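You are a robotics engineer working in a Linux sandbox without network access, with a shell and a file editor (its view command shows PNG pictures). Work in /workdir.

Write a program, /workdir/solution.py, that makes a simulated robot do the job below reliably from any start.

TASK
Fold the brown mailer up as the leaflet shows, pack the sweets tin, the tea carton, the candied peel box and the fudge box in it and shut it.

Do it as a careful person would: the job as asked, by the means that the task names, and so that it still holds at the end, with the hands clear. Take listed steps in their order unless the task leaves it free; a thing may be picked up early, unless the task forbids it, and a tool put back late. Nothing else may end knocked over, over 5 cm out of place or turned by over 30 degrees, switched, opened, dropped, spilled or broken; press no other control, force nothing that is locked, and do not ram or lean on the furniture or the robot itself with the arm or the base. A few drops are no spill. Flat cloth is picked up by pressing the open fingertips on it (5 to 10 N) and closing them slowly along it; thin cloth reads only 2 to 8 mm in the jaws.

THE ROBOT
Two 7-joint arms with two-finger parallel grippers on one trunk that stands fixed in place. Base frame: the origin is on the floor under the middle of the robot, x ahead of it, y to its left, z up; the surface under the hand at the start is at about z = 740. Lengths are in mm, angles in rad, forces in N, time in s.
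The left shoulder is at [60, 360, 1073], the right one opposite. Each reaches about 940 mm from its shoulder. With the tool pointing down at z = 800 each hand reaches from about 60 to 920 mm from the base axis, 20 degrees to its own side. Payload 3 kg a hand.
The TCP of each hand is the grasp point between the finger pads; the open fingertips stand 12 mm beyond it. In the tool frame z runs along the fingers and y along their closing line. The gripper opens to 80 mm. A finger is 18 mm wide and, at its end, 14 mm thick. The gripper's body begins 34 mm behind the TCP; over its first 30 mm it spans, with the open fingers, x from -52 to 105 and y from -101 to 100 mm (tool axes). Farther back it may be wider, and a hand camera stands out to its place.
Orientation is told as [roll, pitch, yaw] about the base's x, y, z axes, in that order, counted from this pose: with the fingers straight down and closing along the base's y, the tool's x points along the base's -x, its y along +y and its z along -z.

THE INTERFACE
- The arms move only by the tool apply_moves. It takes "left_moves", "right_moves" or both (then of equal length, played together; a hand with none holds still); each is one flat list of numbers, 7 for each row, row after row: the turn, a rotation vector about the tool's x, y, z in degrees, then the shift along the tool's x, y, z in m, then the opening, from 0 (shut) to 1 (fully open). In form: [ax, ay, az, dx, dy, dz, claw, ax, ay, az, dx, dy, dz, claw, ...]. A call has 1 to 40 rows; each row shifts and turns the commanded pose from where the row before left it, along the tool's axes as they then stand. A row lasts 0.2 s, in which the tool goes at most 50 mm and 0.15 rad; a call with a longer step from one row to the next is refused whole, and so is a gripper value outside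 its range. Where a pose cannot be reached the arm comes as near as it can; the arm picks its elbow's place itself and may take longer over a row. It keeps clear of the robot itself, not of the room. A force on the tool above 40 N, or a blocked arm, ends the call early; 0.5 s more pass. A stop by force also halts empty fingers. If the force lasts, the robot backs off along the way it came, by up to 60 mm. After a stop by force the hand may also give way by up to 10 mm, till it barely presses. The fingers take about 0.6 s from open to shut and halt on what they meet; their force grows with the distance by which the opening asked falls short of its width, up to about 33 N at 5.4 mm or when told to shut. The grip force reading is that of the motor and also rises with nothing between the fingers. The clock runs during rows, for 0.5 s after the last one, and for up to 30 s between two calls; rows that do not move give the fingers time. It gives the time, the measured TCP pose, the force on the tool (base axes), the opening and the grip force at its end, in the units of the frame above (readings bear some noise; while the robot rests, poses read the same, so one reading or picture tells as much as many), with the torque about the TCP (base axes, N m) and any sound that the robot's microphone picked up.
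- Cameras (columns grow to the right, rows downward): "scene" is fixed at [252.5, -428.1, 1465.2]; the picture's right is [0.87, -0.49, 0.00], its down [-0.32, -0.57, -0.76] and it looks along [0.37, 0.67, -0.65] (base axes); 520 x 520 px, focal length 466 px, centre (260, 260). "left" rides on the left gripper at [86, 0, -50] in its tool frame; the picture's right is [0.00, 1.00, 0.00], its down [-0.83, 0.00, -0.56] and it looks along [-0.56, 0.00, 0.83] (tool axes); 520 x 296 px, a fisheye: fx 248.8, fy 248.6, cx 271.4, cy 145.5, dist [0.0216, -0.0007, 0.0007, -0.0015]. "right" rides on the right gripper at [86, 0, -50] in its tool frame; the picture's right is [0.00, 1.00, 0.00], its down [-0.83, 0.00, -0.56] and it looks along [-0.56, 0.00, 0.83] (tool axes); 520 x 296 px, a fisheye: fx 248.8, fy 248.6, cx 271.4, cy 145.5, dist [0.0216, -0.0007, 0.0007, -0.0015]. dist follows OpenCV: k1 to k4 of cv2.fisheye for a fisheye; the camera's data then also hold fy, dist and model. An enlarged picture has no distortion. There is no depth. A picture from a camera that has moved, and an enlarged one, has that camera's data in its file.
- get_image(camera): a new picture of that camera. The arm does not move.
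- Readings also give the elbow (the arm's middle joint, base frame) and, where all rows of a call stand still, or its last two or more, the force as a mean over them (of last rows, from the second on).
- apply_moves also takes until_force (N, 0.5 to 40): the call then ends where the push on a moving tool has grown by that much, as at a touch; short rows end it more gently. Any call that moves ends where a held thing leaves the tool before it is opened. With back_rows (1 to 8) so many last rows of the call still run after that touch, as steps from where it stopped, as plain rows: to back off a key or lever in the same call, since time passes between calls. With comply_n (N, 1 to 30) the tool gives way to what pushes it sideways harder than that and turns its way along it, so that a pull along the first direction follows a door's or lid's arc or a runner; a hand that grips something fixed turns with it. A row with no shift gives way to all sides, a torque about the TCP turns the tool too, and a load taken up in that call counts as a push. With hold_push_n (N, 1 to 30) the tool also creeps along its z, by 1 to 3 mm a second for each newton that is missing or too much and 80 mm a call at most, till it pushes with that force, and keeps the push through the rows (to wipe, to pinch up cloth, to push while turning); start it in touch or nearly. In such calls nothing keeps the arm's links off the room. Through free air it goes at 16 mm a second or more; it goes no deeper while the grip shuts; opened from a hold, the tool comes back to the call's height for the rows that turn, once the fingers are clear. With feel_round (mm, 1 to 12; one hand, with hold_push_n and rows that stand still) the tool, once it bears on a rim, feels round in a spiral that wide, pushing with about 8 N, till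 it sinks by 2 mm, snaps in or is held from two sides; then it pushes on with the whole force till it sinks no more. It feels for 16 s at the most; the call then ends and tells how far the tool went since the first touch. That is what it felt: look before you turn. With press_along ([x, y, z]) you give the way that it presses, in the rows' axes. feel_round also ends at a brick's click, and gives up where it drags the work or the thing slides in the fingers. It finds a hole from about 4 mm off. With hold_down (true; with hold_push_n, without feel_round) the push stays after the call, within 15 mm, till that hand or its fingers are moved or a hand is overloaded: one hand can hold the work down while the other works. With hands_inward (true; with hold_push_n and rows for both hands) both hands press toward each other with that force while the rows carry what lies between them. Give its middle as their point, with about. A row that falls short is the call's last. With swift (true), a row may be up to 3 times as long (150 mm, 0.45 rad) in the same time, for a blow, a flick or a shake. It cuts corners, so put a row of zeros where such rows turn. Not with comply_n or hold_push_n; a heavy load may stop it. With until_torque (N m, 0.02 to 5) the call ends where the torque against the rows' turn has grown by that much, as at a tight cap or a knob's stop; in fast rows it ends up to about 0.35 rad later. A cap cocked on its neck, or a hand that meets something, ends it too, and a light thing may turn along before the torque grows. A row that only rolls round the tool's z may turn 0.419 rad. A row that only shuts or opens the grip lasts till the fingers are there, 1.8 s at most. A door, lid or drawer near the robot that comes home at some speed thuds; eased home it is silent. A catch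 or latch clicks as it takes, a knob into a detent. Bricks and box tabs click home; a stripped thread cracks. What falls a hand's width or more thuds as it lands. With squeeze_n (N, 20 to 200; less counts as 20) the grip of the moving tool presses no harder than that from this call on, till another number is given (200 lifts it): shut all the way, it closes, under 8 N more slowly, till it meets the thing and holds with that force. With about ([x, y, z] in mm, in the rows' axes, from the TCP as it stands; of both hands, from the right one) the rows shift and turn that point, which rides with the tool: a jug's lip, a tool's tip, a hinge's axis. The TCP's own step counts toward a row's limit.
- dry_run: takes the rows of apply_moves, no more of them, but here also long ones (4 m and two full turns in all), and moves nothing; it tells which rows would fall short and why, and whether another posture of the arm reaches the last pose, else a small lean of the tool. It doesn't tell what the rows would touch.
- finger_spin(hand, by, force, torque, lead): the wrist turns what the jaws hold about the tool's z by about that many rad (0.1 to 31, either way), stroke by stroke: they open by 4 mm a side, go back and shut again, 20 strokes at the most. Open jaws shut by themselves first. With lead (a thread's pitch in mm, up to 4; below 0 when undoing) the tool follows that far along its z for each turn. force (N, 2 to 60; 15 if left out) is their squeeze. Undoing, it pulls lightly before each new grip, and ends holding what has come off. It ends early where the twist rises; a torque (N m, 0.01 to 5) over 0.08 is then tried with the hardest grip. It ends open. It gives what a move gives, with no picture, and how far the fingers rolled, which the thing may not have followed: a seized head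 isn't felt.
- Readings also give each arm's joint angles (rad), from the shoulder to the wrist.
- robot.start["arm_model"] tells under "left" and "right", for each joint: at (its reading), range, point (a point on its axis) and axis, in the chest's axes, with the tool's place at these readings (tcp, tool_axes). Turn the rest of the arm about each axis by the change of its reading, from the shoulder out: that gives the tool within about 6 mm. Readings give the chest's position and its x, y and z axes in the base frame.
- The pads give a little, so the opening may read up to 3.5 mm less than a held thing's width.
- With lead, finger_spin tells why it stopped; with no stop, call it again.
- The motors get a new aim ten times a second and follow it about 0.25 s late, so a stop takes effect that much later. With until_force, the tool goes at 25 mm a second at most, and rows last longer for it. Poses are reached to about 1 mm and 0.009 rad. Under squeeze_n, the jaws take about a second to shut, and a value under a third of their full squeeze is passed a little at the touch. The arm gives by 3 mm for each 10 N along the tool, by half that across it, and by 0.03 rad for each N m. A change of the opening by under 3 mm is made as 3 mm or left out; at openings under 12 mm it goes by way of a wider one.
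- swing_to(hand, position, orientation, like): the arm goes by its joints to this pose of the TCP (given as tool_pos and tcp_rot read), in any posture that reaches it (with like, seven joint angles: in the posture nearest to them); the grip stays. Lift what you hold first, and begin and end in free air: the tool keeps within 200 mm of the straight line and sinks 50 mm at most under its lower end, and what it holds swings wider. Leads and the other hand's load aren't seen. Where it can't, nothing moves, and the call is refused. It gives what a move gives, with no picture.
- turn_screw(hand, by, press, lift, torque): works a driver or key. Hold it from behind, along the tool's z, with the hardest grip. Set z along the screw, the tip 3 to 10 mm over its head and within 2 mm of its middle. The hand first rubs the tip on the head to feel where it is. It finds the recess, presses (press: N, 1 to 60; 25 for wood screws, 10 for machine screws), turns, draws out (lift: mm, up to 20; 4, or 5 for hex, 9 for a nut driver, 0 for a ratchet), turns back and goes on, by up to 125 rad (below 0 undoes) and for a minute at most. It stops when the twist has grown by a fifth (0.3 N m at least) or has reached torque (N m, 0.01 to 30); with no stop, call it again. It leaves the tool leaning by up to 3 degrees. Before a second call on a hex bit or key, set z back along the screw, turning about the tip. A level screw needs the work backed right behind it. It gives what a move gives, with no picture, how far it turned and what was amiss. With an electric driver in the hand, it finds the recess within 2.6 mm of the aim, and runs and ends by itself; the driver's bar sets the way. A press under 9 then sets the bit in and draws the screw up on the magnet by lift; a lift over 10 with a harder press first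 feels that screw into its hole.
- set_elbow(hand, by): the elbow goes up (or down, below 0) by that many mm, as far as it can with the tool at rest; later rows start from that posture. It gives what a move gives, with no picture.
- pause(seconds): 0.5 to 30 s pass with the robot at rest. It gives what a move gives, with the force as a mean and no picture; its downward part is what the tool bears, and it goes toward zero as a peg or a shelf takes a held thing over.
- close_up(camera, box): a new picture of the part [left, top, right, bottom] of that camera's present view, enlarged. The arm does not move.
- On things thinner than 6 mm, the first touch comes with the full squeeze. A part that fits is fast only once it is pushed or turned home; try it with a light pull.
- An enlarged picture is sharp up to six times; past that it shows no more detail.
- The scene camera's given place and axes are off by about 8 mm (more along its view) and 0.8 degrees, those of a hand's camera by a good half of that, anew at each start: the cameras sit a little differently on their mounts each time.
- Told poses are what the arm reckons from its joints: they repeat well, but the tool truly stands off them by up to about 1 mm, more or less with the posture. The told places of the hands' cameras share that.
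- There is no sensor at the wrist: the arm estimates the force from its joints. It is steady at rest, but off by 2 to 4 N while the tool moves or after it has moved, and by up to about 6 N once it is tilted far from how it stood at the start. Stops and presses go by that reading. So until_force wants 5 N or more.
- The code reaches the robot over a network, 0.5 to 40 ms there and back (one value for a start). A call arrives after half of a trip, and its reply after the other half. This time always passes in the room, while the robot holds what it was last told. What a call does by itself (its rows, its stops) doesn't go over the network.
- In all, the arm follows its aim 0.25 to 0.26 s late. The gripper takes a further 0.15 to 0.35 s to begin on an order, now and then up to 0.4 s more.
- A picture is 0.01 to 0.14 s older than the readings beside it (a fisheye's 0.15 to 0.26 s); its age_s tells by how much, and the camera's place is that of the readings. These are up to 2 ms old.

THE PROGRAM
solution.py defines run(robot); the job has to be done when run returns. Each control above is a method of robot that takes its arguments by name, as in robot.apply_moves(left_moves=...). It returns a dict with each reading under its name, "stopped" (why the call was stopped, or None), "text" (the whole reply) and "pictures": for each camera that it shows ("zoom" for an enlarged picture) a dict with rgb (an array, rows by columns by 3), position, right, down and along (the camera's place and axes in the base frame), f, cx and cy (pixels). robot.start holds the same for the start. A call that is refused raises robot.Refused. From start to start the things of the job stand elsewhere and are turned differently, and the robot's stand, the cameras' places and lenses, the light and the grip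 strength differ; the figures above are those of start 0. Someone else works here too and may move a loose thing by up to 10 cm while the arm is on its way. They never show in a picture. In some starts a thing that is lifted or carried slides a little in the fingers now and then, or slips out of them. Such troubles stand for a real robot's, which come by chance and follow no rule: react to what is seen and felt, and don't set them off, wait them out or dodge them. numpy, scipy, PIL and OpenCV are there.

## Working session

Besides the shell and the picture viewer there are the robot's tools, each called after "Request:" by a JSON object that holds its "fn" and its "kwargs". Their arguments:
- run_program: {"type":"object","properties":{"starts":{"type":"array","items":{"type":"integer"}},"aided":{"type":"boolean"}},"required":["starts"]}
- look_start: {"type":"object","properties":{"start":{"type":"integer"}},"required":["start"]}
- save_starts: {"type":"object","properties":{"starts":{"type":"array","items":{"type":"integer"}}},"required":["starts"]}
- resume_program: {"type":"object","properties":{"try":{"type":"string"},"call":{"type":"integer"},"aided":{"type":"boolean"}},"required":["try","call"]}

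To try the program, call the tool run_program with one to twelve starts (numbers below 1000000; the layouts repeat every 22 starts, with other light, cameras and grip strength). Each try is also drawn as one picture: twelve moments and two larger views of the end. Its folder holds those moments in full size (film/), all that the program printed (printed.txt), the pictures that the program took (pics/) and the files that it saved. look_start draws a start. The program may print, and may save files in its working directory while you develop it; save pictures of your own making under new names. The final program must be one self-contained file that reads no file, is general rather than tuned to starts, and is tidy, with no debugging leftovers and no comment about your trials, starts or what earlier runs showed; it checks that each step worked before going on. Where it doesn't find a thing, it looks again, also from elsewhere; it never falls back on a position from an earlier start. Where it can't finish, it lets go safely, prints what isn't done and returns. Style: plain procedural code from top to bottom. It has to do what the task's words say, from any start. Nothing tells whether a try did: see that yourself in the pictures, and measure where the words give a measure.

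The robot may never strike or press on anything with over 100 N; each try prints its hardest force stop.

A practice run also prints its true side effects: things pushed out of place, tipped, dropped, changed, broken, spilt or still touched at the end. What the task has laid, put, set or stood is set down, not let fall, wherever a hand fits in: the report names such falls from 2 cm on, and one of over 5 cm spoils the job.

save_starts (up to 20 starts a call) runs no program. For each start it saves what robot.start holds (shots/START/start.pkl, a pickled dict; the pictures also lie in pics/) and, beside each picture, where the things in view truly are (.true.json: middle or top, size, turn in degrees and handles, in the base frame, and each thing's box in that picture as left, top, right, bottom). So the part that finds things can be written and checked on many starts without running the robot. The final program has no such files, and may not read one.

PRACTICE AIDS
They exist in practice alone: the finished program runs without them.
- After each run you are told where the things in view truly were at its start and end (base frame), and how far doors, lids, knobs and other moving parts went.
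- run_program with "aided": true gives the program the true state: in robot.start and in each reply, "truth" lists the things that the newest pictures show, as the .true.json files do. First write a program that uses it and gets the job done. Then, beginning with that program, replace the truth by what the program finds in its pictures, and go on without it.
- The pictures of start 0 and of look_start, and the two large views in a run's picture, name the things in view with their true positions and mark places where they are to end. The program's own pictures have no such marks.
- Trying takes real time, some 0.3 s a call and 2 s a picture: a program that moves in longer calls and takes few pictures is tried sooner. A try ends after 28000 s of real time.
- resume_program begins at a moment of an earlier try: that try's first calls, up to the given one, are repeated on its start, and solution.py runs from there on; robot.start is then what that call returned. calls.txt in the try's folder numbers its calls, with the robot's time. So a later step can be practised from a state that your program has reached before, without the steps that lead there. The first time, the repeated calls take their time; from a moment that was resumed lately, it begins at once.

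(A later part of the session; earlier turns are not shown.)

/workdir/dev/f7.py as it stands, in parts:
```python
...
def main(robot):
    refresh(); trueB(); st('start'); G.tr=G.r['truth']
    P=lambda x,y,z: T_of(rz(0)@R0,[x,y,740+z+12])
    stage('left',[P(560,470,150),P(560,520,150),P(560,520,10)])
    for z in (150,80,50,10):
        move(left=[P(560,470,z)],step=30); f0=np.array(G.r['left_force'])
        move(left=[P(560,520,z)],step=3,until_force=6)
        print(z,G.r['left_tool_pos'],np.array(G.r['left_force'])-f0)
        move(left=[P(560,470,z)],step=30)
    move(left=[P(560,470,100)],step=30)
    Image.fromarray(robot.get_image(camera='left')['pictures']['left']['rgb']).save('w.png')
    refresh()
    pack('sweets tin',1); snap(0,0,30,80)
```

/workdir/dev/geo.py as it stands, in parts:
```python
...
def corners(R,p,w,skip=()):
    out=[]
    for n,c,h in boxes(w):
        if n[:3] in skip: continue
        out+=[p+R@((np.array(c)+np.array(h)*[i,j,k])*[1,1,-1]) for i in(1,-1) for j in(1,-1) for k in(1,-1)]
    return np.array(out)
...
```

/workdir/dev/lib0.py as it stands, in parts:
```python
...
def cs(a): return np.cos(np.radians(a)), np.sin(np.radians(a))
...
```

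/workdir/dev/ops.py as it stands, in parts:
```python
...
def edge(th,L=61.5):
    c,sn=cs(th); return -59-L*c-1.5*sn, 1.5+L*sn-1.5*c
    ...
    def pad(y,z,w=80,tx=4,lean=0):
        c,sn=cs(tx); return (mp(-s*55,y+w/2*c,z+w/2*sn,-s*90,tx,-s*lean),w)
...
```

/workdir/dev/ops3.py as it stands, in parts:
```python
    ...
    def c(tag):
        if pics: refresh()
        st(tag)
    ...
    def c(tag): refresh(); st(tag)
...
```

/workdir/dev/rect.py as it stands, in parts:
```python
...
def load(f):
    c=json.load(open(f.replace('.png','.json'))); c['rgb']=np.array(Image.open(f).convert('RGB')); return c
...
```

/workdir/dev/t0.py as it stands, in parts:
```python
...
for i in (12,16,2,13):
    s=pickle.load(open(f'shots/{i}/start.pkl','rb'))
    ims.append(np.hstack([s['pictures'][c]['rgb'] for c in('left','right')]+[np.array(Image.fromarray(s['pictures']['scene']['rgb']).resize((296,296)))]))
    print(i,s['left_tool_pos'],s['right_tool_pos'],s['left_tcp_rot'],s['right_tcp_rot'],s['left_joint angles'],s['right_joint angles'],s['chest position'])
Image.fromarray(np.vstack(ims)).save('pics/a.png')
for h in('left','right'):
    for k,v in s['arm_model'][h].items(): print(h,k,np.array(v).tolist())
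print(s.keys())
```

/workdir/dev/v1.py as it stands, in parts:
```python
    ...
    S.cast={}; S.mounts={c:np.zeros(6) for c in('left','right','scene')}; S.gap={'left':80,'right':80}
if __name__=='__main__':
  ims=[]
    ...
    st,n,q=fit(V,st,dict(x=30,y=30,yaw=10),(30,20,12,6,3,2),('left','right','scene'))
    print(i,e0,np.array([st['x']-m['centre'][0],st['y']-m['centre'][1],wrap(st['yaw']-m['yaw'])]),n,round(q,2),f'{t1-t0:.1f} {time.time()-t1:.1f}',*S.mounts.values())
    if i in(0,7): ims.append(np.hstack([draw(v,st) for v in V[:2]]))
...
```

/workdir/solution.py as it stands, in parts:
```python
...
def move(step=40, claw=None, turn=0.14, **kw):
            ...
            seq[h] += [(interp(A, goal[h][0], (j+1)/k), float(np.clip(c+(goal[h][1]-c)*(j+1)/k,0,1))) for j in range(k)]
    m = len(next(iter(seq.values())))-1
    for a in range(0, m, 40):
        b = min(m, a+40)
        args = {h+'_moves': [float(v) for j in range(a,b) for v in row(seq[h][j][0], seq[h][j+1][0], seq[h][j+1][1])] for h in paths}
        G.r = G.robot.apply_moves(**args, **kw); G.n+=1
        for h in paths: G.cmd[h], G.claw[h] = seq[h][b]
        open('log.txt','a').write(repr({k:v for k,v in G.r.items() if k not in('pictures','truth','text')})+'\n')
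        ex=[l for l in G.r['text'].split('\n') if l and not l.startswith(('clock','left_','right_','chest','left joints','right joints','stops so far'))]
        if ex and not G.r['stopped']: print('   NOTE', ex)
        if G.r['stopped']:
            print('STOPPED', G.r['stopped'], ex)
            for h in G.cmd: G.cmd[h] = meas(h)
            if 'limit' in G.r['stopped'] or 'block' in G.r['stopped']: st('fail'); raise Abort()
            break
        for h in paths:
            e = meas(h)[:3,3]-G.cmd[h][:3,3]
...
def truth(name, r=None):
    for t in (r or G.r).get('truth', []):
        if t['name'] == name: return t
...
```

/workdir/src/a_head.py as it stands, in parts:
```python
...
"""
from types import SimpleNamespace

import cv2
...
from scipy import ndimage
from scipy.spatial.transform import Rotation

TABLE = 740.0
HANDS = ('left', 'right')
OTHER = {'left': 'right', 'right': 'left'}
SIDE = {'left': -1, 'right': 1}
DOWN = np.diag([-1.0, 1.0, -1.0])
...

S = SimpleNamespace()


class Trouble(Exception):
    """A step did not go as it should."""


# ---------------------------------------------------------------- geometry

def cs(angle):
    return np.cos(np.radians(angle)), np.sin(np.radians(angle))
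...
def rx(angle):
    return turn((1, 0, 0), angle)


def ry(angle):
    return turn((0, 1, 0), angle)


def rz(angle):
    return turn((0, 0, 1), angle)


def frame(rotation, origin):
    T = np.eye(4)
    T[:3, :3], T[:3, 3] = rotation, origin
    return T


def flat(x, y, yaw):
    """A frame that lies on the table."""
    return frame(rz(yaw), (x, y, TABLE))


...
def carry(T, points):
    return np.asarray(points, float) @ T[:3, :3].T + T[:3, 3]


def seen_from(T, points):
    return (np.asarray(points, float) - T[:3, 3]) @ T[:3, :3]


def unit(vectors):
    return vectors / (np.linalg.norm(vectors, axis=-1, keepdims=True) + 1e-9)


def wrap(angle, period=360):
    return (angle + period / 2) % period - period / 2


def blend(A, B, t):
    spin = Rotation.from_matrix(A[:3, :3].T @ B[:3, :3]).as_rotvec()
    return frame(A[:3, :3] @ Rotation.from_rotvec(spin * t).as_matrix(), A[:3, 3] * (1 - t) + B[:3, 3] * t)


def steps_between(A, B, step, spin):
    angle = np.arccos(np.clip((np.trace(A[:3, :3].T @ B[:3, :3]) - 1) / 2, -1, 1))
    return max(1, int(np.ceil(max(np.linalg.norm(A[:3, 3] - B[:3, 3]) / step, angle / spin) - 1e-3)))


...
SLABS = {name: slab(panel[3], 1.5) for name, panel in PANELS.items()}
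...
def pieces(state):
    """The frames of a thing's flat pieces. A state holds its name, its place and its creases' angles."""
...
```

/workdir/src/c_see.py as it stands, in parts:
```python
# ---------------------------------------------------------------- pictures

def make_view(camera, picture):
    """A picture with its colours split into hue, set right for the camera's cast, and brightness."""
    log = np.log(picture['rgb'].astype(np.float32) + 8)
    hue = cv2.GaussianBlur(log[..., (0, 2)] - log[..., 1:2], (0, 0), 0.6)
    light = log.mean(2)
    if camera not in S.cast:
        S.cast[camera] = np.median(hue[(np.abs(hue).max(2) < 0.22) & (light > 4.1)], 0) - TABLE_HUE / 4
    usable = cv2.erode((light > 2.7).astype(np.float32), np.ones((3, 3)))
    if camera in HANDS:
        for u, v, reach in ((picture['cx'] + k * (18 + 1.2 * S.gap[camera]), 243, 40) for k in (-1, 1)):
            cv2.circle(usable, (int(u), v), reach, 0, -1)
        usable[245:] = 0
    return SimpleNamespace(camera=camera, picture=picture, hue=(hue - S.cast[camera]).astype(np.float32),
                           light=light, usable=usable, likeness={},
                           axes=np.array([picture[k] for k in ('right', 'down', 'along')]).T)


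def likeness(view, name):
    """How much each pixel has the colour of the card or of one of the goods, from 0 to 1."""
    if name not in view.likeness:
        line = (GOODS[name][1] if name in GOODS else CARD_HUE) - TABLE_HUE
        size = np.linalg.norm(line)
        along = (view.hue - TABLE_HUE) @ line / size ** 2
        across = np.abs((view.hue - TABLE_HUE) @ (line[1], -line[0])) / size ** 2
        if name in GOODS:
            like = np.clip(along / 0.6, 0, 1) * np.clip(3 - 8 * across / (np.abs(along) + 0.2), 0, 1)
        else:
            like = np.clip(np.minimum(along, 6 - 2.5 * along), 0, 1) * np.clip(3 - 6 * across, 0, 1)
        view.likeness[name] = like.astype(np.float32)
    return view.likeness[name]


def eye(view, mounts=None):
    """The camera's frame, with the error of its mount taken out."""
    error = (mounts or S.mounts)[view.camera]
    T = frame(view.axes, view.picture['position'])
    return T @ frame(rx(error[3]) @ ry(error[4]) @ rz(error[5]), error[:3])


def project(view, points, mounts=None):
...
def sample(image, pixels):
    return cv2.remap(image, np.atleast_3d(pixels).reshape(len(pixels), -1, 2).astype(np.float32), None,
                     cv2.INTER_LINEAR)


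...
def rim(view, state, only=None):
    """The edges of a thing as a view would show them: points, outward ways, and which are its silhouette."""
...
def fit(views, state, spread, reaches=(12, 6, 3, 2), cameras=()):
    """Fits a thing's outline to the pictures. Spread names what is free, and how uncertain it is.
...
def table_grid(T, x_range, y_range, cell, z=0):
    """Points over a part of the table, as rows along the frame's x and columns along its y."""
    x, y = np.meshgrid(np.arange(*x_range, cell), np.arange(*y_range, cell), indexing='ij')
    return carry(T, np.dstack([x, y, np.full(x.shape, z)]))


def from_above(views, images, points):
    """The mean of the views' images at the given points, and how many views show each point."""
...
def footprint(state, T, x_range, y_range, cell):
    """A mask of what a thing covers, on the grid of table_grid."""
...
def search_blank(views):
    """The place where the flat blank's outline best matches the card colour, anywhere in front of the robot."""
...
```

```bash
cd /workdir; python3 - <<'E'
s=open('src/a_head.py').read()
s=s.replace("from types import SimpleNamespace\n","from collections import namedtuple\nfrom types import SimpleNamespace\n")
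s=s.replace("from scipy.spatial.transform import Rotation","from scipy.spatial import cKDTree\nfrom scipy.spatial.transform import Rotation")
s=s.replace("S = SimpleNamespace()\n","Pose = namedtuple('Pose', 'T gap')\nS = SimpleNamespace()\n")
s=s.replace('''    """A step did not go as it should."""
''','''    """A step did not go as it should."""


class Slip(Trouble):
    """What a hand held has left its fingers."""
''')
s=s.rstrip('\n')+'''


def place(state=None):
    """The frame under a thing; the mailer's if none is named."""
    state = state or S.mailer
    return flat(state['x'], state['y'], state['yaw'])


def surface(state, spacing=14):
    """Points spread over a thing's flat pieces."""
    clouds = []
    for name, T in pieces(state).items():
        piece = SLABS[name]
        low, high = piece.corners.min(0), piece.corners.max(0)
        inner = np.mgrid[low[0]:high[0]:spacing, low[1]:high[1]:spacing].reshape(2, -1).T
        inner = inner[(inner @ piece.normals.T < piece.limits).all(1)]
        clouds.append(carry(T, np.vstack([piece.points[::2], np.c_[inner, np.full(len(inner), piece.half)]])))
    return np.vstack(clouds)


def tips(x, y, z, yaw=0, tx=0, ty=0, gap=0):
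    """A hand's pose by the middle between its fingertips, in the mailer's frame.

    At yaw 0 its camera is toward the front and the fingers close along x; tx leans it to the front, ty to the right.
    """
    R = rx(tx) @ ry(ty) @ rz(yaw + 90) @ DOWN
    return Pose(frame(R, np.array([x, y, z]) - 12 * R[:, 2]), gap)


def moved(T, pose):
    return Pose(T @ pose.T, pose.gap)


def shifted(pose, x=0, y=0, z=0):
    return moved(frame(np.eye(3), (x, y, z)), pose)


def backed(pose, distance):
    return Pose(pose.T @ frame(np.eye(3), (0, 0, -distance)), pose.gap)


def opened(pose, gap):
    return Pose(pose.T, gap)


def within(T):
    """Turns poses that are given in the frame T into poses in the mailer's frame."""
    return np.linalg.inv(place()) @ T


def dense(path, step=30, spin=0.12):
    poses = path[:1]
    for a, b in zip(path, path[1:]):
        poses += between(a, b, steps_between(a.T, b.T, step, spin))
    return poses


def between(a, b, count):
    return [Pose(blend(a.T, b.T, t), a.gap + (b.gap - a.gap) * t) for t in np.arange(1, count + 1) / count]


'''
open('src/a_head.py','w').write(s)
E
cat > src/b_arms.py <<'E'
# ---------------------------------------------------------------- the arms

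def load_arms(start):
    S.arms = {}
    for hand in HANDS:
        arm = SimpleNamespace(**{key: np.array(value, float) for key, value in start['arm_model'][hand].items()})
        arm.axis = unit(arm.axis)
        arm.cross = np.cross(np.eye(3), arm.axis[:, None])
        arm.tool_axes = Rotation.from_matrix(arm.tool_axes.T).as_matrix()
        arm.point, arm.tcp = arm.point + start['chest position'], arm.tcp + start['chest position']
        S.arms[hand] = arm


def forward(hand, joints):
    """For rows of joint angles: the tool's axes and place, and each joint's point and axis."""
    arm = S.arms[hand]
    angles = (joints - arm.at)[..., None, None]
    turns = np.eye(3) + np.sin(angles) * arm.cross + (1 - np.cos(angles)) * (arm.cross @ arm.cross)
    R, t = np.tile(np.eye(3), (len(joints), 1, 1)), np.zeros((len(joints), 3))
    points, axes = np.zeros((2, len(joints), 7, 3))
    for i in range(7):
        points[:, i], axes[:, i] = R @ arm.point[i] + t, R @ arm.axis[i]
        R = R @ turns[:, i]
        t = points[:, i] - R @ arm.point[i]
    tcp = R @ arm.tcp + t
    slope = np.concatenate([np.cross(axes, tcp[:, None] - points) / 1000, axes], 2)
    return SimpleNamespace(R=R @ arm.tool_axes, tcp=tcp, points=points, axes=axes, slope=slope)


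def follow(hand, joints, T, rounds=3):
    """Takes postures to a nearby pose by the least change. Gives them with their shape and what error is left."""
    for _ in range(rounds):
        shape = forward(hand, joints)
        error = np.c_[(T[:3, 3] - shape.tcp) / 1000, 0.5 * np.cross(shape.R, T[:3, :3], axis=-2).sum(2)]
        normal = shape.slope.transpose(0, 2, 1) @ shape.slope + 1e-4 * np.eye(6)
        joints = joints + np.clip((shape.slope @ np.linalg.solve(normal, error[..., None]))[..., 0], -0.5, 0.5)
    return joints, shape, np.linalg.norm(error, axis=1)


def postures(hand, T):
    """The arm's elbow-up postures for one pose."""
    arm = S.arms[hand]
    bearing = np.arctan2(*(T[:2, 3] - arm.point[0, :2])[::-1])
    roll = wrap(SIDE[hand] * (bearing - np.arctan2(-T[1, 0], -T[0, 0])) + np.pi / 4, 2 * np.pi) - np.pi / 4
    joints = np.tile([SIDE[hand] * bearing, 0.5, 0, 2.1, 0, 0.8, roll], (2, 1))
    shape = forward(hand, joints)
    for pose in dense([Pose(frame(shape.R[0], shape.tcp[0]), 0), Pose(T, 0)], 50, 0.15):
        joints = follow(hand, joints, pose.T, 2)[0]
    low, high = arm.range.T
    found, way, going = [], np.outer((1, -1), np.eye(7)[0]), np.ones(2, bool)
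    for _ in range(28):
        joints, shape, error = follow(hand, joints, T)
        going &= shape.points[:, 3, 2] > 1100
        turned = wrap(joints - (low + high) / 2, 2 * np.pi) + (low + high) / 2
        found += list(turned[going & (error < 3e-3) & (np.minimum(turned - low, high - turned) > 0.03).all(1)])
        idle = np.linalg.svd(shape.slope)[0][..., -1]
        way = idle * np.sign((idle * way).sum(1, keepdims=True))
        joints = joints + 0.25 * way
    return np.array(found).reshape(-1, 7)


def hand_balls(R, tcp, gap):
    """Balls that cover a hand: their middles and radii."""
    balls = [(0, k * (gap / 2 + out), up, radius) for k in (-1, 1) for out, up, radius in ((7, 10, 10), (13, 32, 14))]
    balls += [(0, y, up, radius) for y in (-76, -38, 0, 38, 76) for up, radius in ((73, 28), (100, 31))]
    balls += [(89, 0, 78, 24), (58, 0, 110, 22), (-41, 0, 76, 20), (-36, 36, 146, 30), (-36, -36, 146, 30)]
    balls = np.array(balls + [(0, 0, up, 48) for up in (160, 205, 255)])
    local = balls[:, :3] * (1, 1, -1) + (0, 0, 12)
    return local @ np.swapaxes(R, -1, -2) + tcp[..., None, :], balls[:, 3]


def arm_balls(hand, shape):
    """Balls that cover an arm from the middle of its upper arm to its wrist."""
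    shoulder, elbow, wrist = (shape.points[:, i] for i in (1, 3, 5))
    along, bracket = unit(elbow - wrist), SIDE[hand] * shape.axes[:, 5]
    balls = [((shoulder + 2 * elbow) / 3, 70), (elbow + 45 * shape.axes[:, 3], 68), (elbow - 45 * shape.axes[:, 3], 68)]
    balls += [(wrist + up * along + out * bracket, radius) for up, out, radius in (
        (300, 0, 62), (220, 0, 60), (150, 65, 42), (80, 82, 38), (0, 70, 52), (0, 0, 54))]
    return np.stack([ball[0] for ball in balls], 1), np.array([ball[1] for ball in balls], float)


def whole_arm(hand, shape, gap):
    parts = arm_balls(hand, shape), hand_balls(shape.R, shape.tcp, gap)
    return np.concatenate([part[0] for part in parts], 1), np.concatenate([part[1] for part in parts])


def joints_now(hand):
    return np.array([S.reply[f'{hand}_joint angles']])


def arm_now(hand):
    middles, radii = whole_arm(hand, forward(hand, joints_now(hand)), S.gap[hand])
    return middles[0], radii


def room_gap(points):
    """How far points are from the wall and from what stands on the table."""
    gap = np.full(points.shape[:-1], 300.0)
    if S.layers:
        cells = np.clip((seen_from(S.table, points)[..., :2] - MAP_CORNER) / CELL + 0.5, 0, np.array(MAP_SHAPE) - 1)
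        i, j = np.moveaxis(cells.astype(int), -1, 0)
        for height, distance in S.layers.values():
            gap = np.minimum(gap, np.hypot(distance[i, j], np.maximum(0, points[..., 2] - TABLE - height)))
    return gap


def crowding(hand, mailer=None, company=True):
    """A function that tells for rows of balls how far they cut into the margin that all else should be given."""
    card = cKDTree(surface(mailer or S.mailer))
    others, other_radii = arm_now(OTHER[hand])

    def depth(middles, radii):
        gap = np.minimum(np.minimum(room_gap(middles), card.query(middles)[0]), middles[..., 2] - TABLE + 10)
        if company:
            apart = np.linalg.norm(middles[..., None, :] - others, axis=-1) - other_radii
            gap = np.minimum(gap, apart.min(-1) - 5)
        return np.maximum(0, 28 + radii - gap).max(-1)
    return depth


def strain(hand, joints, path, depth):
    """For each starting posture, the worst that a path in the base frame asks of the arm. Under 1 is easy."""
    low, high = S.arms[hand].range.T
    worst = np.zeros(len(joints))
    for pose in path:
        before = joints
        joints, shape, error = follow(hand, joints, pose.T)
        elbow = shape.points[:, 3]
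        inward = np.minimum(170 + SIDE[hand] * elbow[:, 1], 330 - np.hypot(elbow[:, 0], elbow[:, 1]))
        costs = (40 * (np.maximum(0, 0.3 - np.minimum(joints - low, high - joints)) ** 2).sum(1),
                 10 * np.maximum(0, np.abs(joints - before).max(1) - 0.2), 400 * np.maximum(0, error - 0.003),
                 10 * np.maximum(0, 0.75 - joints[:, 3]) ** 2,
                 (np.maximum(0, inward) / 70) ** 2, (np.maximum(0, 1130 - elbow[:, 2]) / 80) ** 2,
                 (np.maximum(0, -SIDE[hand] * elbow[:, 1] - 430) / 90) ** 2,
                 (depth(*arm_balls(hand, shape)) / 15) ** 2)
        worst = np.maximum(worst, sum(costs))
    return worst


def ranked_postures(hand, path, mailer=None, company=True):
    """The postures in which the arm can begin a path, each with its strain, the easiest first."""
    poses = dense([moved(place(mailer), pose) for pose in path])
    joints = postures(hand, poses[0].T)
    if not len(joints):
        return []
    costs = strain(hand, joints, poses, crowding(hand, mailer, company))
    return sorted(zip(costs, joints), key=lambda option: option[0])


def ease(hand, path, mailer=None, company=True):
    options = ranked_postures(hand, path, mailer, company)
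    return options[0][0] if options else np.inf


def measured(hand):
    R = Rotation.from_euler('xyz', S.reply[f'{hand}_tcp_rot']).as_matrix() @ DOWN
    return frame(R, S.reply[f'{hand}_tool_pos'])


def here(hand):
    """The pose that the hand was last told, in the mailer's frame."""
    return Pose(within(S.aim[hand]), S.gap[hand])


def wait(seconds):
    S.reply = S.robot.pause(seconds=seconds)


def row(a, b):
    change = np.linalg.inv(a.T) @ b.T
    spin = Rotation.from_matrix(change[:3, :3]).as_rotvec(degrees=True)
    return [float(v) for v in (*spin, *change[:3, 3] / 1000, np.clip(b.gap / 80, 0, 1))]


def move(paths, step=40, spin=0.14, touch=None):
    """Takes hands along their paths together, step mm a row. With touch (N), tells whether one met something."""
    poses = {hand: [Pose(S.aim[hand], S.gap[hand])] for hand in paths}
    for i in range(max(map(len, paths.values()))):
        goals = {hand: moved(place(), path[min(i, len(path) - 1)]) for hand, path in paths.items()}
        count = max(steps_between(poses[hand][-1].T, goals[hand].T, step, spin) for hand in paths)
        for hand in paths:
            poses[hand] += between(poses[hand][-1], goals[hand], count)
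    for first in range(0, len(poses[hand]) - 1, 40):
        part = {hand: poses[hand][first:first + 41] for hand in paths}
        rows = {f'{hand}_moves': sum(map(row, part[hand], part[hand][1:]), []) for hand in paths}
        S.reply = S.robot.apply_moves(**rows, **({'until_force': touch} if touch else {}))
        S.clicks += str(S.reply.get('heard')).count('click')
        for hand in paths:
            S.aim[hand], S.gap[hand] = part[hand][-1]
        if S.reply['stopped']:
            return halt(part)
        for hand in paths:
            short = np.linalg.norm(measured(hand)[:3, 3] - S.aim[hand][:3, 3])
            if short > 6 + 0.7 * np.linalg.norm(S.reply[f'{hand}_force']):
                S.aim[hand] = measured(hand)
                raise Trouble(f'the {hand} hand fell short by {short:.0f} mm')
    return False


def halt(poses):
    """Takes note of where a call was stopped. A touch that was asked for is no trouble."""
    why = S.reply['stopped']
    touched = 'as was asked' in why
    for hand in HANDS:
        S.aim[hand] = measured(hand)
        if hand in poses:
            nearest = min(dense(poses[hand], 0.5), key=lambda p: np.linalg.norm((p.T - S.aim[hand])[:3, 3]))
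            S.gap[hand] = nearest.gap
            if touched:
                S.aim[hand] = nearest.T
    if touched:
        return True
    raise (Slip if 'left the tool' in why else Trouble)(why.split(';')[0])


def grip(hand, gap=0):
    """Opens or shuts the fingers in place. Gives the opening that they reach."""
    move({hand: [opened(here(hand), gap)] * 2})
    return S.reply[f'{hand}_opening']


def climb(hand, joints, T, heights):
    """The postures that an arm takes as its tool goes straight up, and how far it can go."""
    steps = [joints]
    low, high = S.arms[hand].range.T
    for height in heights[1:]:
        joints, _, error = follow(hand, joints, frame(np.eye(3), (0, 0, height)) @ T)
        if error[0] > 0.004 or (np.minimum(joints - low, high - joints) < 0.05).any():
            break
        steps.append(joints)
    return np.vstack(steps)


def routes(hand, goal, T, gap, depth):
    """Ways from here to a posture: up, across by the joints and down. Each with its cost and its two heights."""
    heights = np.arange(0, 281, 40)
    ends = climb(hand, joints_now(hand), S.aim[hand], heights), climb(hand, goal[None], T, heights)
    near = [depth(*whole_arm(hand, forward(hand, end), width)) for end, width in zip(ends, (S.gap[hand], gap))]
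    allowed = max(near[0][0], near[1][0])
    for i in range(0, len(ends[0]), 2):
        for j in range(0, len(ends[1]), 2):
            across = np.linspace(ends[0][i], ends[1][j], 4 + int(np.abs(ends[0][i] - ends[1][j]).max() / 0.08))
            worst = depth(*whole_arm(hand, forward(hand, across), S.gap[hand]))
            lifts = max(near[0][:i + 1].max(), near[1][:j + 1].max())
            cost = (np.maximum(worst.max(), lifts - allowed) / 12) ** 2 + worst.mean() / 8
            yield cost + 0.02 * (i + j) + 0.04 * np.abs(across[-1] - across[0]).sum(), heights[i], heights[j], ends[1][j]


def stage(hand, path, limit=12):
    """Brings a hand to the beginning of a path, in the posture that suits the whole of it."""
    T, depth = place() @ path[0].T, crowding(hand)
    options = [(cost + route[0], *route[1:]) for cost, joints in ranked_postures(hand, path)[:6] if cost < limit
               for route in routes(hand, joints, T, path[0].gap, depth)]
    for cost, rise, drop, joints in sorted(options, key=lambda option: option[0])[:4]:
        if cost > limit + 8:
            break
        if rise:
            move({hand: [shifted(here(hand), z=rise)]}, 48)
        top = frame(np.eye(3), (0, 0, drop)) @ T
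        try:
            S.reply = S.robot.swing_to(hand=hand, position=top[:3, 3].tolist(), like=joints.tolist(),
                                       orientation=Rotation.from_matrix(top[:3, :3] @ DOWN).as_euler('xyz').tolist())
        except S.robot.Refused:
            continue
        S.aim[hand] = top
        if S.reply['stopped']:
            halt({})
        if drop or S.gap[hand] != path[0].gap:
            move({hand: [opened(here(hand), path[0].gap), path[0]]}, 48)
        return
    raise Trouble(f'the {hand} hand has no clear way to its next place')


E
```

```text
(no output)
```

```bash
cd /workdir; python3 - <<'E'
s=open('src/c_see.py').read()
s=s.replace("""        usable[245:] = 0
    return SimpleNamespace(camera=camera, picture=picture, hue=(hue - S.cast[camera]).astype(np.float32),
                           light=light, usable=usable, likeness={},
                           axes=np.array([picture[k] for k in ('right', 'down', 'along')]).T)
""","""        usable[245:] = 0
    view = SimpleNamespace(camera=camera, picture=picture, hue=(hue - S.cast[camera]).astype(np.float32),
                           light=light, usable=usable, likeness={},
                           axes=np.array([picture[k] for k in ('right', 'down', 'along')]).T)
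    for hand in set(HANDS) - {camera}:
        middles, radii = arm_now(hand)
        ahead = seen_from(eye(view), middles)
        sizes = 1.15 * picture['f'] * radii / np.maximum(ahead[:, 2], radii)
        for pixel, size, depth in zip(project(view, middles), sizes, ahead[:, 2]):
            if depth > 60:
                cv2.circle(usable, (int(pixel[0]), int(pixel[1])), int(size), 0, -1)
    return view


def take(camera, points=None):
    \"\"\"A new view; the scene camera's is enlarged to the given points.\"\"\"
    if points is None:
        return make_view(camera, S.robot.get_image(camera=camera)['pictures'][camera])
    pixels = project(S.scene, points)
    size = S.scene.light.shape[::-1]
    half = min(np.ptp(pixels, axis=0).max() / 2 + 15, min(size) / 2)
    middle = np.clip((pixels.min(0) + pixels.max(0)) / 2, half, np.array(size) - half)
    box = [int(v) for v in (*(middle - half), *(middle + half))]
    return make_view(camera, S.robot.close_up(camera=camera, box=box)['pictures']['zoom'])
""")
open('src/c_see.py','w').write(s)
E
cat > src/d_room.py <<'E'
# ---------------------------------------------------------------- the room

def find_table(views):
    """The table's frame: its origin on the front edge, where the floor's colour ends, and x across that edge."""
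    cell, x_range, y_range = 5, (-100, 1000), (-900, 900)
    points = table_grid(flat(0, 0, 0), x_range, y_range, cell)
    bare = cv2.dilate(footprint(S.mailer, flat(0, 0, 0), x_range, y_range, cell), np.ones((9, 9))) == 0
    slopes = np.zeros((2, *bare.shape))
    for view in views:
        floor, shown = from_above([view], [np.minimum(1, 2 * likeness(view, 'mailer'))], points)
        slopes += np.gradient(cv2.GaussianBlur(floor, (0, 0), 1)) * ndimage.binary_erosion(bare & (shown > 0), None, 3)
    best = -np.inf
    for yaw in np.arange(-75, 75, 0.5):
        way = np.array(cs(yaw))
        bins = np.maximum(0, points[..., :2] @ way / 3).astype(int)
        drop = ndimage.gaussian_filter1d(np.bincount(bins.ravel(), -np.tensordot(way, slopes, 1).ravel()), 2)
        drop = drop[40:int(way @ (S.mailer['x'], S.mailer['y']) / 3)]
        if len(drop) and drop.max() > best:
            best, table = drop.max(), flat(*way * (3 * (np.argmax(drop) + 40.5)), yaw)
    return table


def wall_lines(views, first):
    points = table_grid(S.table, (15, 420), (first, first + 500), 2)
    lines = []
    for view in views:
        evidence = 0
        for image, weight in ((view.light, 1), (view.hue[..., 0] - view.hue[..., 1], 2)):
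            values, shown = from_above([view], [image], points)
            slope = np.gradient(ndimage.gaussian_filter1d(values, 1.2, axis=1), axis=1)
            shown = ndimage.binary_erosion(shown > 0, np.ones((1, 11)))
            evidence += weight * np.abs((np.clip(slope, -0.02, 0.02) * shown).mean(0))
        lines.append(evidence)
    return np.array(lines)


E
cat > dev/common.py <<'E'
import sys,pickle,json,glob,time,os; sys.path.insert(0,'/workdir/dev')
for f in sorted(glob.glob('/workdir/src/[a-y]_*.py')): exec(compile(open(f).read(),f,'exec'))
from PIL import Image
np.set_printoptions(precision=1,suppress=True,linewidth=200)
def things(i):
    return {t['name']:t for f in glob.glob(f'/workdir/shots/{i}/pics/*.true.json') for t in json.load(open(f))['things']}
def draw(v,state,k=2,im=None):
    if im is None: im=cv2.resize(v.picture['rgb'],None,fx=k,fy=k,interpolation=cv2.INTER_CUBIC); im[cv2.resize(v.usable,None,fx=k,fy=k)<0.5]//=2
    e=rim(v,state)
    for p,f,s in zip(e.pixels,e.free,e.step):
        if f or s: cv2.circle(im,tuple(np.round((p+0.5)*k-0.5).astype(int).tolist()),1,(255,0,0) if f else (0,0,255),-1)
    return im
def reset(s):
    S.cast={}; S.mounts={c:np.zeros(6) for c in('left','right','scene')}; S.gap={'left':80,'right':80}; S.reply=s; S.layers={}; load_arms(s); S.aim={h:measured(h) for h in HANDS}
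def save(ims,n,name='pics/a.png'):
    ims=list(ims); H=max(i.shape[0] for i in ims); W=max(i.shape[1] for i in ims)
    ims=[np.pad(i,((0,H-i.shape[0]),(0,W-i.shape[1]),(0,0))) for i in ims]
    while len(ims)%n: ims.append(np.zeros_like(ims[0]))
    Image.fromarray(np.vstack([np.hstack(ims[i:i+n]) for i in range(0,len(ims),n)])).save('/workdir/'+name)
def ortho(v,T,xr,yr,cell,z=0):
    p=project(v,table_grid(T,xr,yr,cell,z)); return (cv2.remap(v.picture['rgb'],p.astype('f4'),None,cv2.INTER_LINEAR)*(0.4+0.6*(sample(v.usable,p)>0.9)[...,None])).astype('u1')
E
cat > dev/v2.py <<'E'
exec(open('/workdir/dev/common.py').read())
ims=[]
for i in range(20):
    s=pickle.load(open(f'shots/{i}/start.pkl','rb')); reset(s); t0=time.time()
    V=[make_view(c,s['pictures'][c]) for c in('left','right','scene')]
    st=search_blank(V); S.mailer,n,q=fit(V,st,dict(x=30,y=30,yaw=10),(30,20,12,6,3,2),('left','right','scene'))
    t1=time.time(); S.table=find_table(V); c=seen_from(S.table,place()[:3,3]); first=c[1]+250
    L=wall_lines(V,first); tot=L.sum(0); k=np.argmax(tot); 
    rest=tot.copy(); rest[max(0,k-10):k+10]=0
    print(i,S.table[:2,3],f'{np.degrees(np.arctan2(S.table[1,0],S.table[0,0])):.1f}',c[:2],'wall',round(first+2*k),first+2*L.argmax(1),f'{1000*tot[k]:.1f} {1000*rest.max():.1f} at {first+2*rest.argmax():.0f}',f'{time.time()-t1:.1f}')
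    im=np.ascontiguousarray(ortho(V[0],S.table,(-80,520),(first-100,first+500),2))
    im[40,::4]=(255,0,0); im[::4,50+k]=(255,0,0); cv2.putText(im,str(i),(5,20),0,0.7,(0,255,0),2); ims.append(im)
save(ims,5)
E
python3 dev/v2.py
```

```text
0 [325.5   2.8] 0.5 [152.   80.4] wall 540 [538.4 542.4 400.4] 50.5 40.7 at 414 0.2
1 [393.4 124. ] 17.5 [40.4 -6.2] wall 280 [327.8 349.8 277.8] 34.4 30.7 at 346 0.2
2 [421.5   0. ] 0.0 [139.4 158.3] wall 596 [596.3 430.3 596.3] 71.3 47.7 at 430 0.2
3 [489.6  29.9] 3.5 [  9.8 226.1] wall 534 [662.1 536.1 508.1] 35.9 33.1 at 662 0.2
4 [424.5   3.7] 0.5 [ 89.8 134.9] wall 589 [588.9 590.9 588.9] 93.7 41.6 at 477 0.2
5 [367.5   3.2] 0.5 [147.1 114.8] wall 589 [588.8 590.8 526.8] 69.3 32.0 at 609 0.2
6 [271.5   0. ] 0.0 [226.1 153.2] wall 603 [603.2 599.2 591.2] 66.6 39.4 at 485 0.2
7 [424.5   0. ] 0.0 [248.5 102. ] wall 536 [536. 544. 538.] 76.6 54.8 at 556 0.2
8 [370.5   3.2] 0.5 [112.5 156.5] wall 545 [544.5 450.5 542.5] 81.3 26.0 at 523 0.2
9 [126.2 121.9] 44.0 [ 203.7 -192.7] wall 155 [ 67.3  67.3 155.3] 7.7 5.0 at 195 0.2
10 [319.5   0. ] 0.0 [163.   66.6] wall 543 [542.6 550.6 538.6] 83.3 42.4 at 563 0.2
11 [382.6  67.5] 10.0 [ 4.8 81.8] wall 350 [397.8 349.8 815.8] 24.5 20.5 at 438 0.2
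12 [ 337.  -331.2] -44.5 [165.7 145.7] wall 594 [591.7 495.7 593.7] 70.5 29.3 at 522 0.2
13 [229.5  -4. ] -1.0 [216.1 176.4] wall 600 [600.4 460.4 600.4] 75.4 28.9 at 490 0.2
14 [319.5   0. ] 0.0 [145.3 124.8] wall 597 [596.8 600.8 482.8] 66.6 51.2 at 423 0.2
15 [274.5   4.8] 1.0 [145.7 145.5] wall 536 [535.5 443.5 535.5] 73.3 25.6 at 444 0.2
16 [ 366.7 -330.2] -42.0 [185.2 131.4] wall 453 [393.4 423.4 457.4] 33.3 26.8 at 391 0.2
17 [227.3 184.1] 39.0 [ 148.8 -151.1] wall 109 [108.9 108.9  98.9] 7.1 5.5 at 251 0.2
18 [325.5   2.8] 0.5 [211.9  83.4] wall 541 [541.4 541.4 535.4] 91.3 40.0 at 347 0.2
19 [373.5   0. ] 0.0 [140.1 137. ] wall 593 [591. 439. 409.] 63.2 38.6 at 439 0.3
```

View /workdir/pics/a.png

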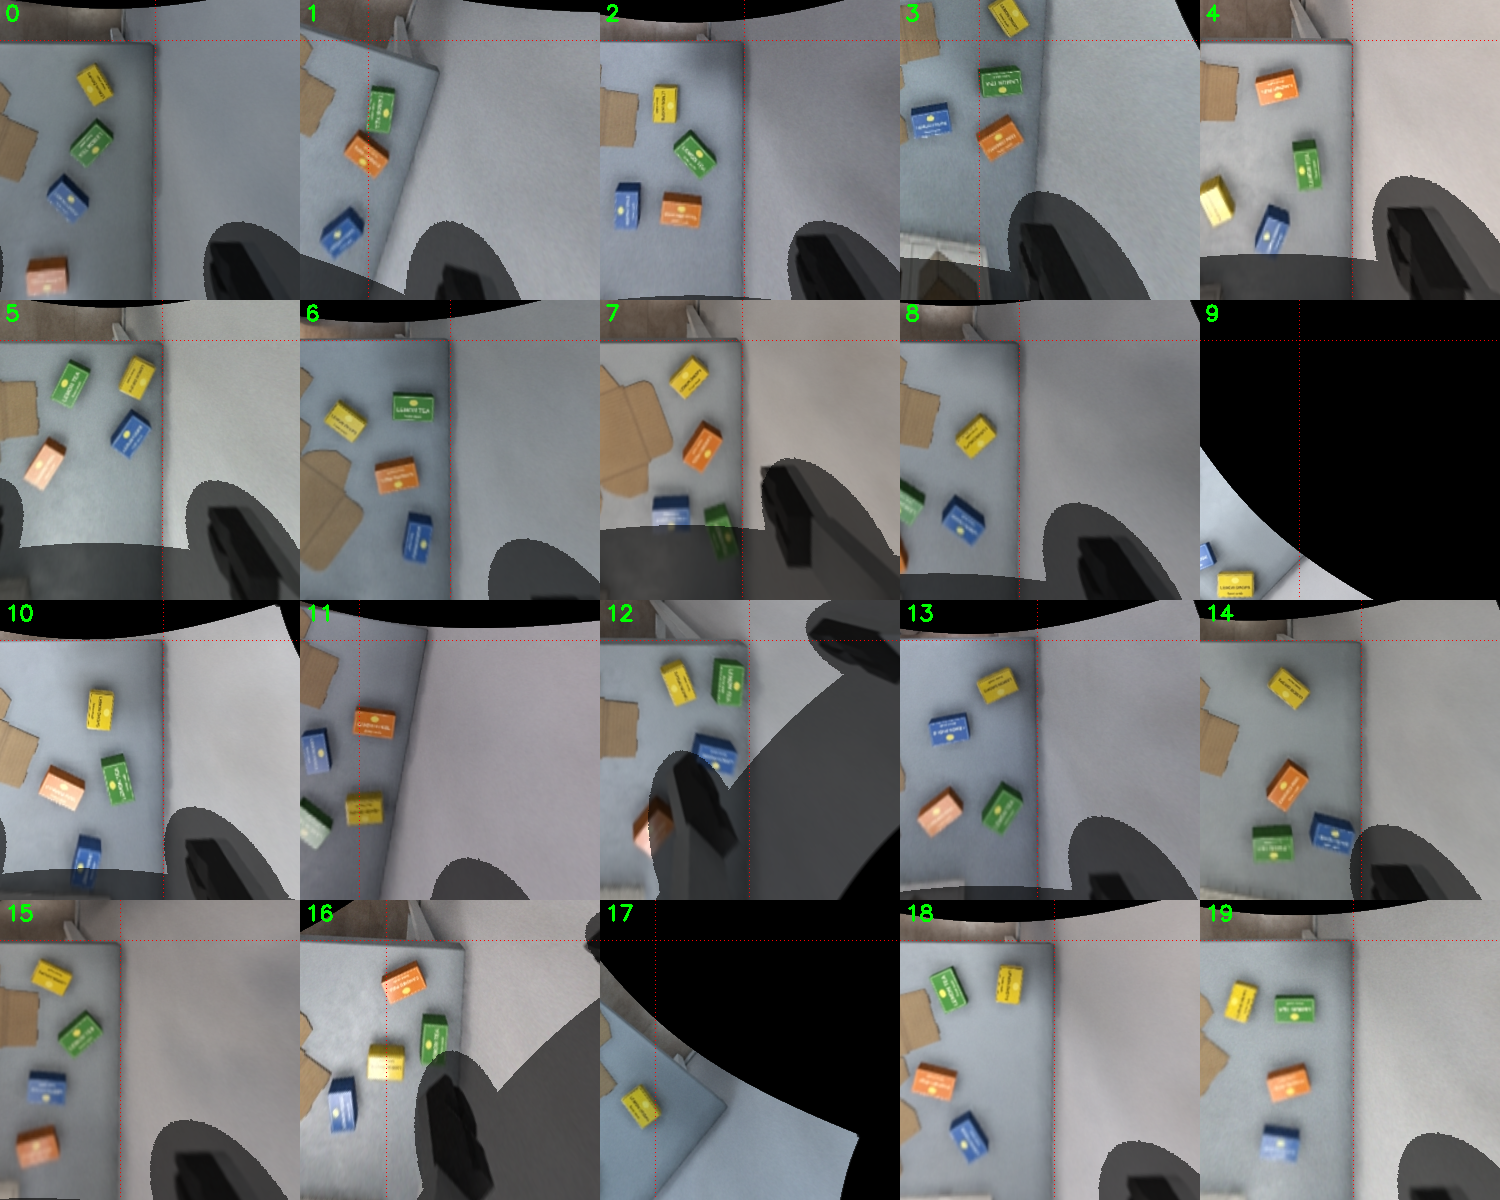

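```bash
cd /workdir; cat >> src/d_room.py <<'E'
def easiest(hand, paths, bias=0.3):
    """Of paths in order of preference, the one that suits the arm best."""
    best, chosen = np.inf, paths[0]
    for i, path in enumerate(paths):
        if bias * i < best:
            cost = ease(hand, path) + bias * i
            if cost < best:
                best, chosen = cost, path
    return chosen


def look_from(hand, pose):
    """Takes a hand to a pose, or as near to it as suits its arm."""
    shoulder = seen_from(place(), S.arms[hand].point[0])
    way = unit((shoulder - pose.T[:3, 3]) * (1, 1, 0))
    stage(hand, easiest(hand, [[shifted(pose, *way * pull)] for pull in (0, 60, -60, 120, -120, 180)]))


def survey():
    """Finds the blank and looks at the table from several sides, which also shows how the cameras sit."""
    views = [make_view(camera, picture) for camera, picture in S.robot.start['pictures'].items()]
    S.scene = next(view for view in views if view.camera == 'scene')
    S.mailer = search_blank(views)
    S.mailer = fit(views, S.mailer, dict(x=30, y=30, yaw=10), (30, 20, 12, 6, 3), CAMERAS)[0]
    middle = carry(place(), (0, 55, 0))
    ahead = within(flat(*middle[:2], np.degrees(np.arctan2(middle[1], middle[0])) * 0.8 - 96))
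    for where in (lambda side: tips(side * 170, -170, 340, 0, -19, gap=80),
                  lambda side: tips(side * 190, -30, 230, side * 90, gap=80)):
        for hand in sorted(HANDS, key=lambda hand: np.linalg.norm(S.aim[hand][:2, 3] - middle[:2])):
            look_from(hand, moved(ahead, where(SIDE[hand])))
        wait(0.5)
        views += [take(hand) for hand in HANDS]
    views.append(take('scene', surface(S.mailer)))
    return views


E
cat > src/y_main.py <<'E'
def begin(robot):
    S.robot, S.reply, S.clicks, S.cast, S.layers = robot, robot.start, 0, {}, {}
    S.mounts = {camera: np.zeros(6) for camera in CAMERAS}
    S.aim = {hand: measured(hand) for hand in HANDS}
    S.gap = {hand: S.reply[f'{hand}_opening'] for hand in HANDS}
    load_arms(robot.start)


E
sed -i "s/^HANDS = ('left', 'right')/HANDS = ('left', 'right')\nCAMERAS = ('left', 'right', 'scene')/" src/a_head.py
cat > dev/tail0.py <<'E'
# ---- development only
import pickle, time, traceback
np.set_printoptions(precision=1, suppress=True, linewidth=200)
class Spy:
    def __init__(s, robot):
        s.r = robot; s.start = robot.start; s.Refused = robot.Refused; s.truth = {}; s.n = 0; s.shots = []; s.note(robot.start)
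    def note(s, r):
        for t in r.get('truth', []): s.truth[t['name']] = t
    def __getattr__(s, name):
        def call(**kw):
            s.n += 1
            try: r = getattr(s.r, name)(**kw)
            except s.Refused as e: print('REFUSED', name, e); raise
            s.note(r)
            ex = [l for l in r['text'].split('\n') if l and not l.startswith(('clock', 'left_', 'right_', 'chest', 'left joints', 'right joints', 'stops so far', 'hardest'))]
            if ex and name in ('apply_moves', 'swing_to', 'pause'): print('   NOTE', s.n, name, [e[:150] for e in ex])
            if name in ('get_image', 'close_up'):
                s.shots.append(dict(n=s.n, camera=kw['camera'], picture=list(r['pictures'].values())[0], truth=r.get('truth'), reply={k: v for k, v in S.reply.items() if k not in ('pictures', 'text', 'truth')}, gap=dict(S.gap), mailer=dict(getattr(S, 'mailer', {})), tag=getattr(S, 'tag', ''), mounts=dict(S.mounts)))
            open('log.txt', 'a').write(f'{s.n} {name} ' + repr({k: v for k, v in r.items() if k not in ('pictures', 'truth', 'text')}) + '\n')
            return r
        return call
def run(robot):
    spy = Spy(robot); t0 = time.time()
    try: main(spy)
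    except Exception: traceback.print_exc(); print(traceback.format_exc())
    pickle.dump(dict(start=robot.start, shots=spy.shots, truth=spy.truth), open('shots.pkl', 'wb'))
    print('real', round(time.time() - t0), 'cpu', round(time.process_time()), 'clock', S.reply['clock'], 'began', time.strftime('%H:%M:%S', time.gmtime(t0)))
E
cat > dev/m1.py <<'E'
def main(robot):
    begin(robot)
    views = survey()
    S.mailer, n, q = fit(views, S.mailer, dict(x=10, y=10, yaw=3), (8, 5, 3, 2, 2), CAMERAS)
    print(S.mailer, n, q, S.mounts)
E
cat > mk.sh <<'E'
#!/bin/bash
cd /workdir; cat src/[a-y]_*.py > solution.py; for f in "$@"; do cat dev/$f.py >> solution.py; done; python3 -m py_compile solution.py
E
chmod +x mk.sh; ./mk.sh tail0 m1
cat > dev/fake.py <<'E'
# a stand-in robot for checking that the code runs: perfect motion, start pictures only
exec(open('/workdir/dev/common.py').read())
class Fake:
    class Refused(Exception): pass
    def __init__(s,i): s.start=pickle.load(open(f'/workdir/shots/{i}/start.pkl','rb')); s.r=dict(s.start); s.T=None
    def put(s,h,q,T):
        s.r[h+'_joint angles']=list(q); s.r[h+'_tool_pos']=T[:3,3].copy(); s.r[h+'_tcp_rot']=Rotation.from_matrix(T[:3,:3]@DOWN).as_euler('xyz')
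    def swing_to(s,hand,position,orientation,like):
        T=frame(Rotation.from_euler('xyz',orientation).as_matrix()@DOWN,position); s.put(hand,like,T); print('  swing',hand,np.array(position),np.round(like,1)); return dict(s.r)
    def apply_moves(s,**k):
        for h in HANDS:
            if h+'_moves' in k:
                T=frame(Rotation.from_euler('xyz',s.r[h+'_tcp_rot']).as_matrix()@DOWN,s.r[h+'_tool_pos']); q=np.array([s.r[h+'_joint angles']])
                for r in np.reshape(k[h+'_moves'],(-1,7)):
                    T=T@frame(Rotation.from_rotvec(r[:3],degrees=True).as_matrix(),r[3:6]*1000); q=follow(h,q,T)[0]
                s.put(h,q[0],T)
        return dict(s.r)
    def pause(s,seconds): return dict(s.r)
    def get_image(s,camera): return dict(pictures={camera:s.start['pictures'][camera]})
    def close_up(s,camera,box): return dict(pictures={'zoom':s.start['pictures'][camera]})
if __name__=='__main__':
  for i in (4,11,12,16,7,3):
    t0=time.time(); print(i); begin(Fake(i)); survey(); print(time.time()-t0)
E
python3 dev/fake.py
```

```text
4
  swing right [ 416.5  -47.4 1091.3] [ 0.6 -0.1  0.   2.1  0.2  1.4  0.5]
  swing left [ 388.3  291.4 1091.3] [-0.2 -0.5  0.3  2.4  0.2  1.5  0.1]
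  swing right [553.8 -56.1 982. ] [ 0.6  0.2  0.   2.1 -0.   0.9 -1.1]
  swing left [522.3 322.6 982. ] [-0.3 -0.1  0.3  2.5  0.1  0.8 -1.5]
1.2764108180999756
11
  swing right [ 287.3  -54.3 1091.3] [ 0.7 -0.4  0.1  2.4  0.3  1.4  0.6]
  swing left [ 238.1  282.1 1091.3] [-0.5 -1.2  0.5  2.7  0.4  1.9 -0.1]
  swing left [429.4 314.3 982. ] [-0.5 -0.5  0.6  2.7  0.4  0.9 -1.6]
  swing right [424.9 -54.4 982. ] [ 0.5 -0.1  0.2  2.4  0.   0.8 -1. ]
1.2770442962646484
12
  swing right [ 363.3 -439.  1091.3] [-0.3 -0.5 -0.   2.5  0.1  1.5  0.2]
  swing left [ 503.7 -108.1 1091.3] [ 0.6  0.6  0.2  1.2 -0.   1.7  0.3]
  swing right [ 467.7 -528.7  982. ] [-0.4 -0.2  0.   2.5  0.   0.8 -1.4]
  swing left [ 626.7 -166.6  982. ] [ 0.7  0.9  0.2  1.  -0.1  1.3 -1.3]
1.1150643825531006
16
  swing right [ 374.2 -460.8 1091.3] [-0.2 -0.5 -0.2  2.5  0.   1.5  0.3]
  swing left [ 519.6 -132.6 1091.3] [ 0.7  0.7  0.2  0.9 -0.   1.8  0.3]
  swing right [ 477.1 -552.1  982. ] [-0.3 -0.1 -0.2  2.5 -0.   0.8 -1.4]
  swing left [ 598.4 -151.6  982. ] [ 0.6  0.7  0.2  1.3 -0.1  1.2 -1.3]
1.0951268672943115
7
  swing right [ 502.2  -29.  1091.3] [0.6 0.2 0.  1.7 0.2 1.5 0.5]
  swing left [ 475.1  309.9 1091.3] [-0.1 -0.2  0.2  2.2  0.1  1.5  0.1]
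  swing right [639.4 -38.1 982. ] [ 0.5  0.4  0.   1.7  0.   1.  -1.1]
  swing left [609.1 340.7 982. ] [-0.1  0.1  0.2  2.2 -0.   0.9 -1.4]
1.2515618801116943
3
  swing right [ 423.4   60.6 1091.3] [0.8 0.2 0.  1.7 0.2 1.5 0.5]
  swing left [ 334.6  388.8 1091.3] [-0.1 -0.7 -0.   2.6  0.   1.5  0.1]
  swing left [460.7 443.6 982. ] [-0.2 -0.3 -0.   2.6  0.   0.8 -1.5]
  swing right [560.   76.8 982. ] [ 0.7  0.4  0.   1.7 -0.   1.  -1.1]
1.260070562362671
```

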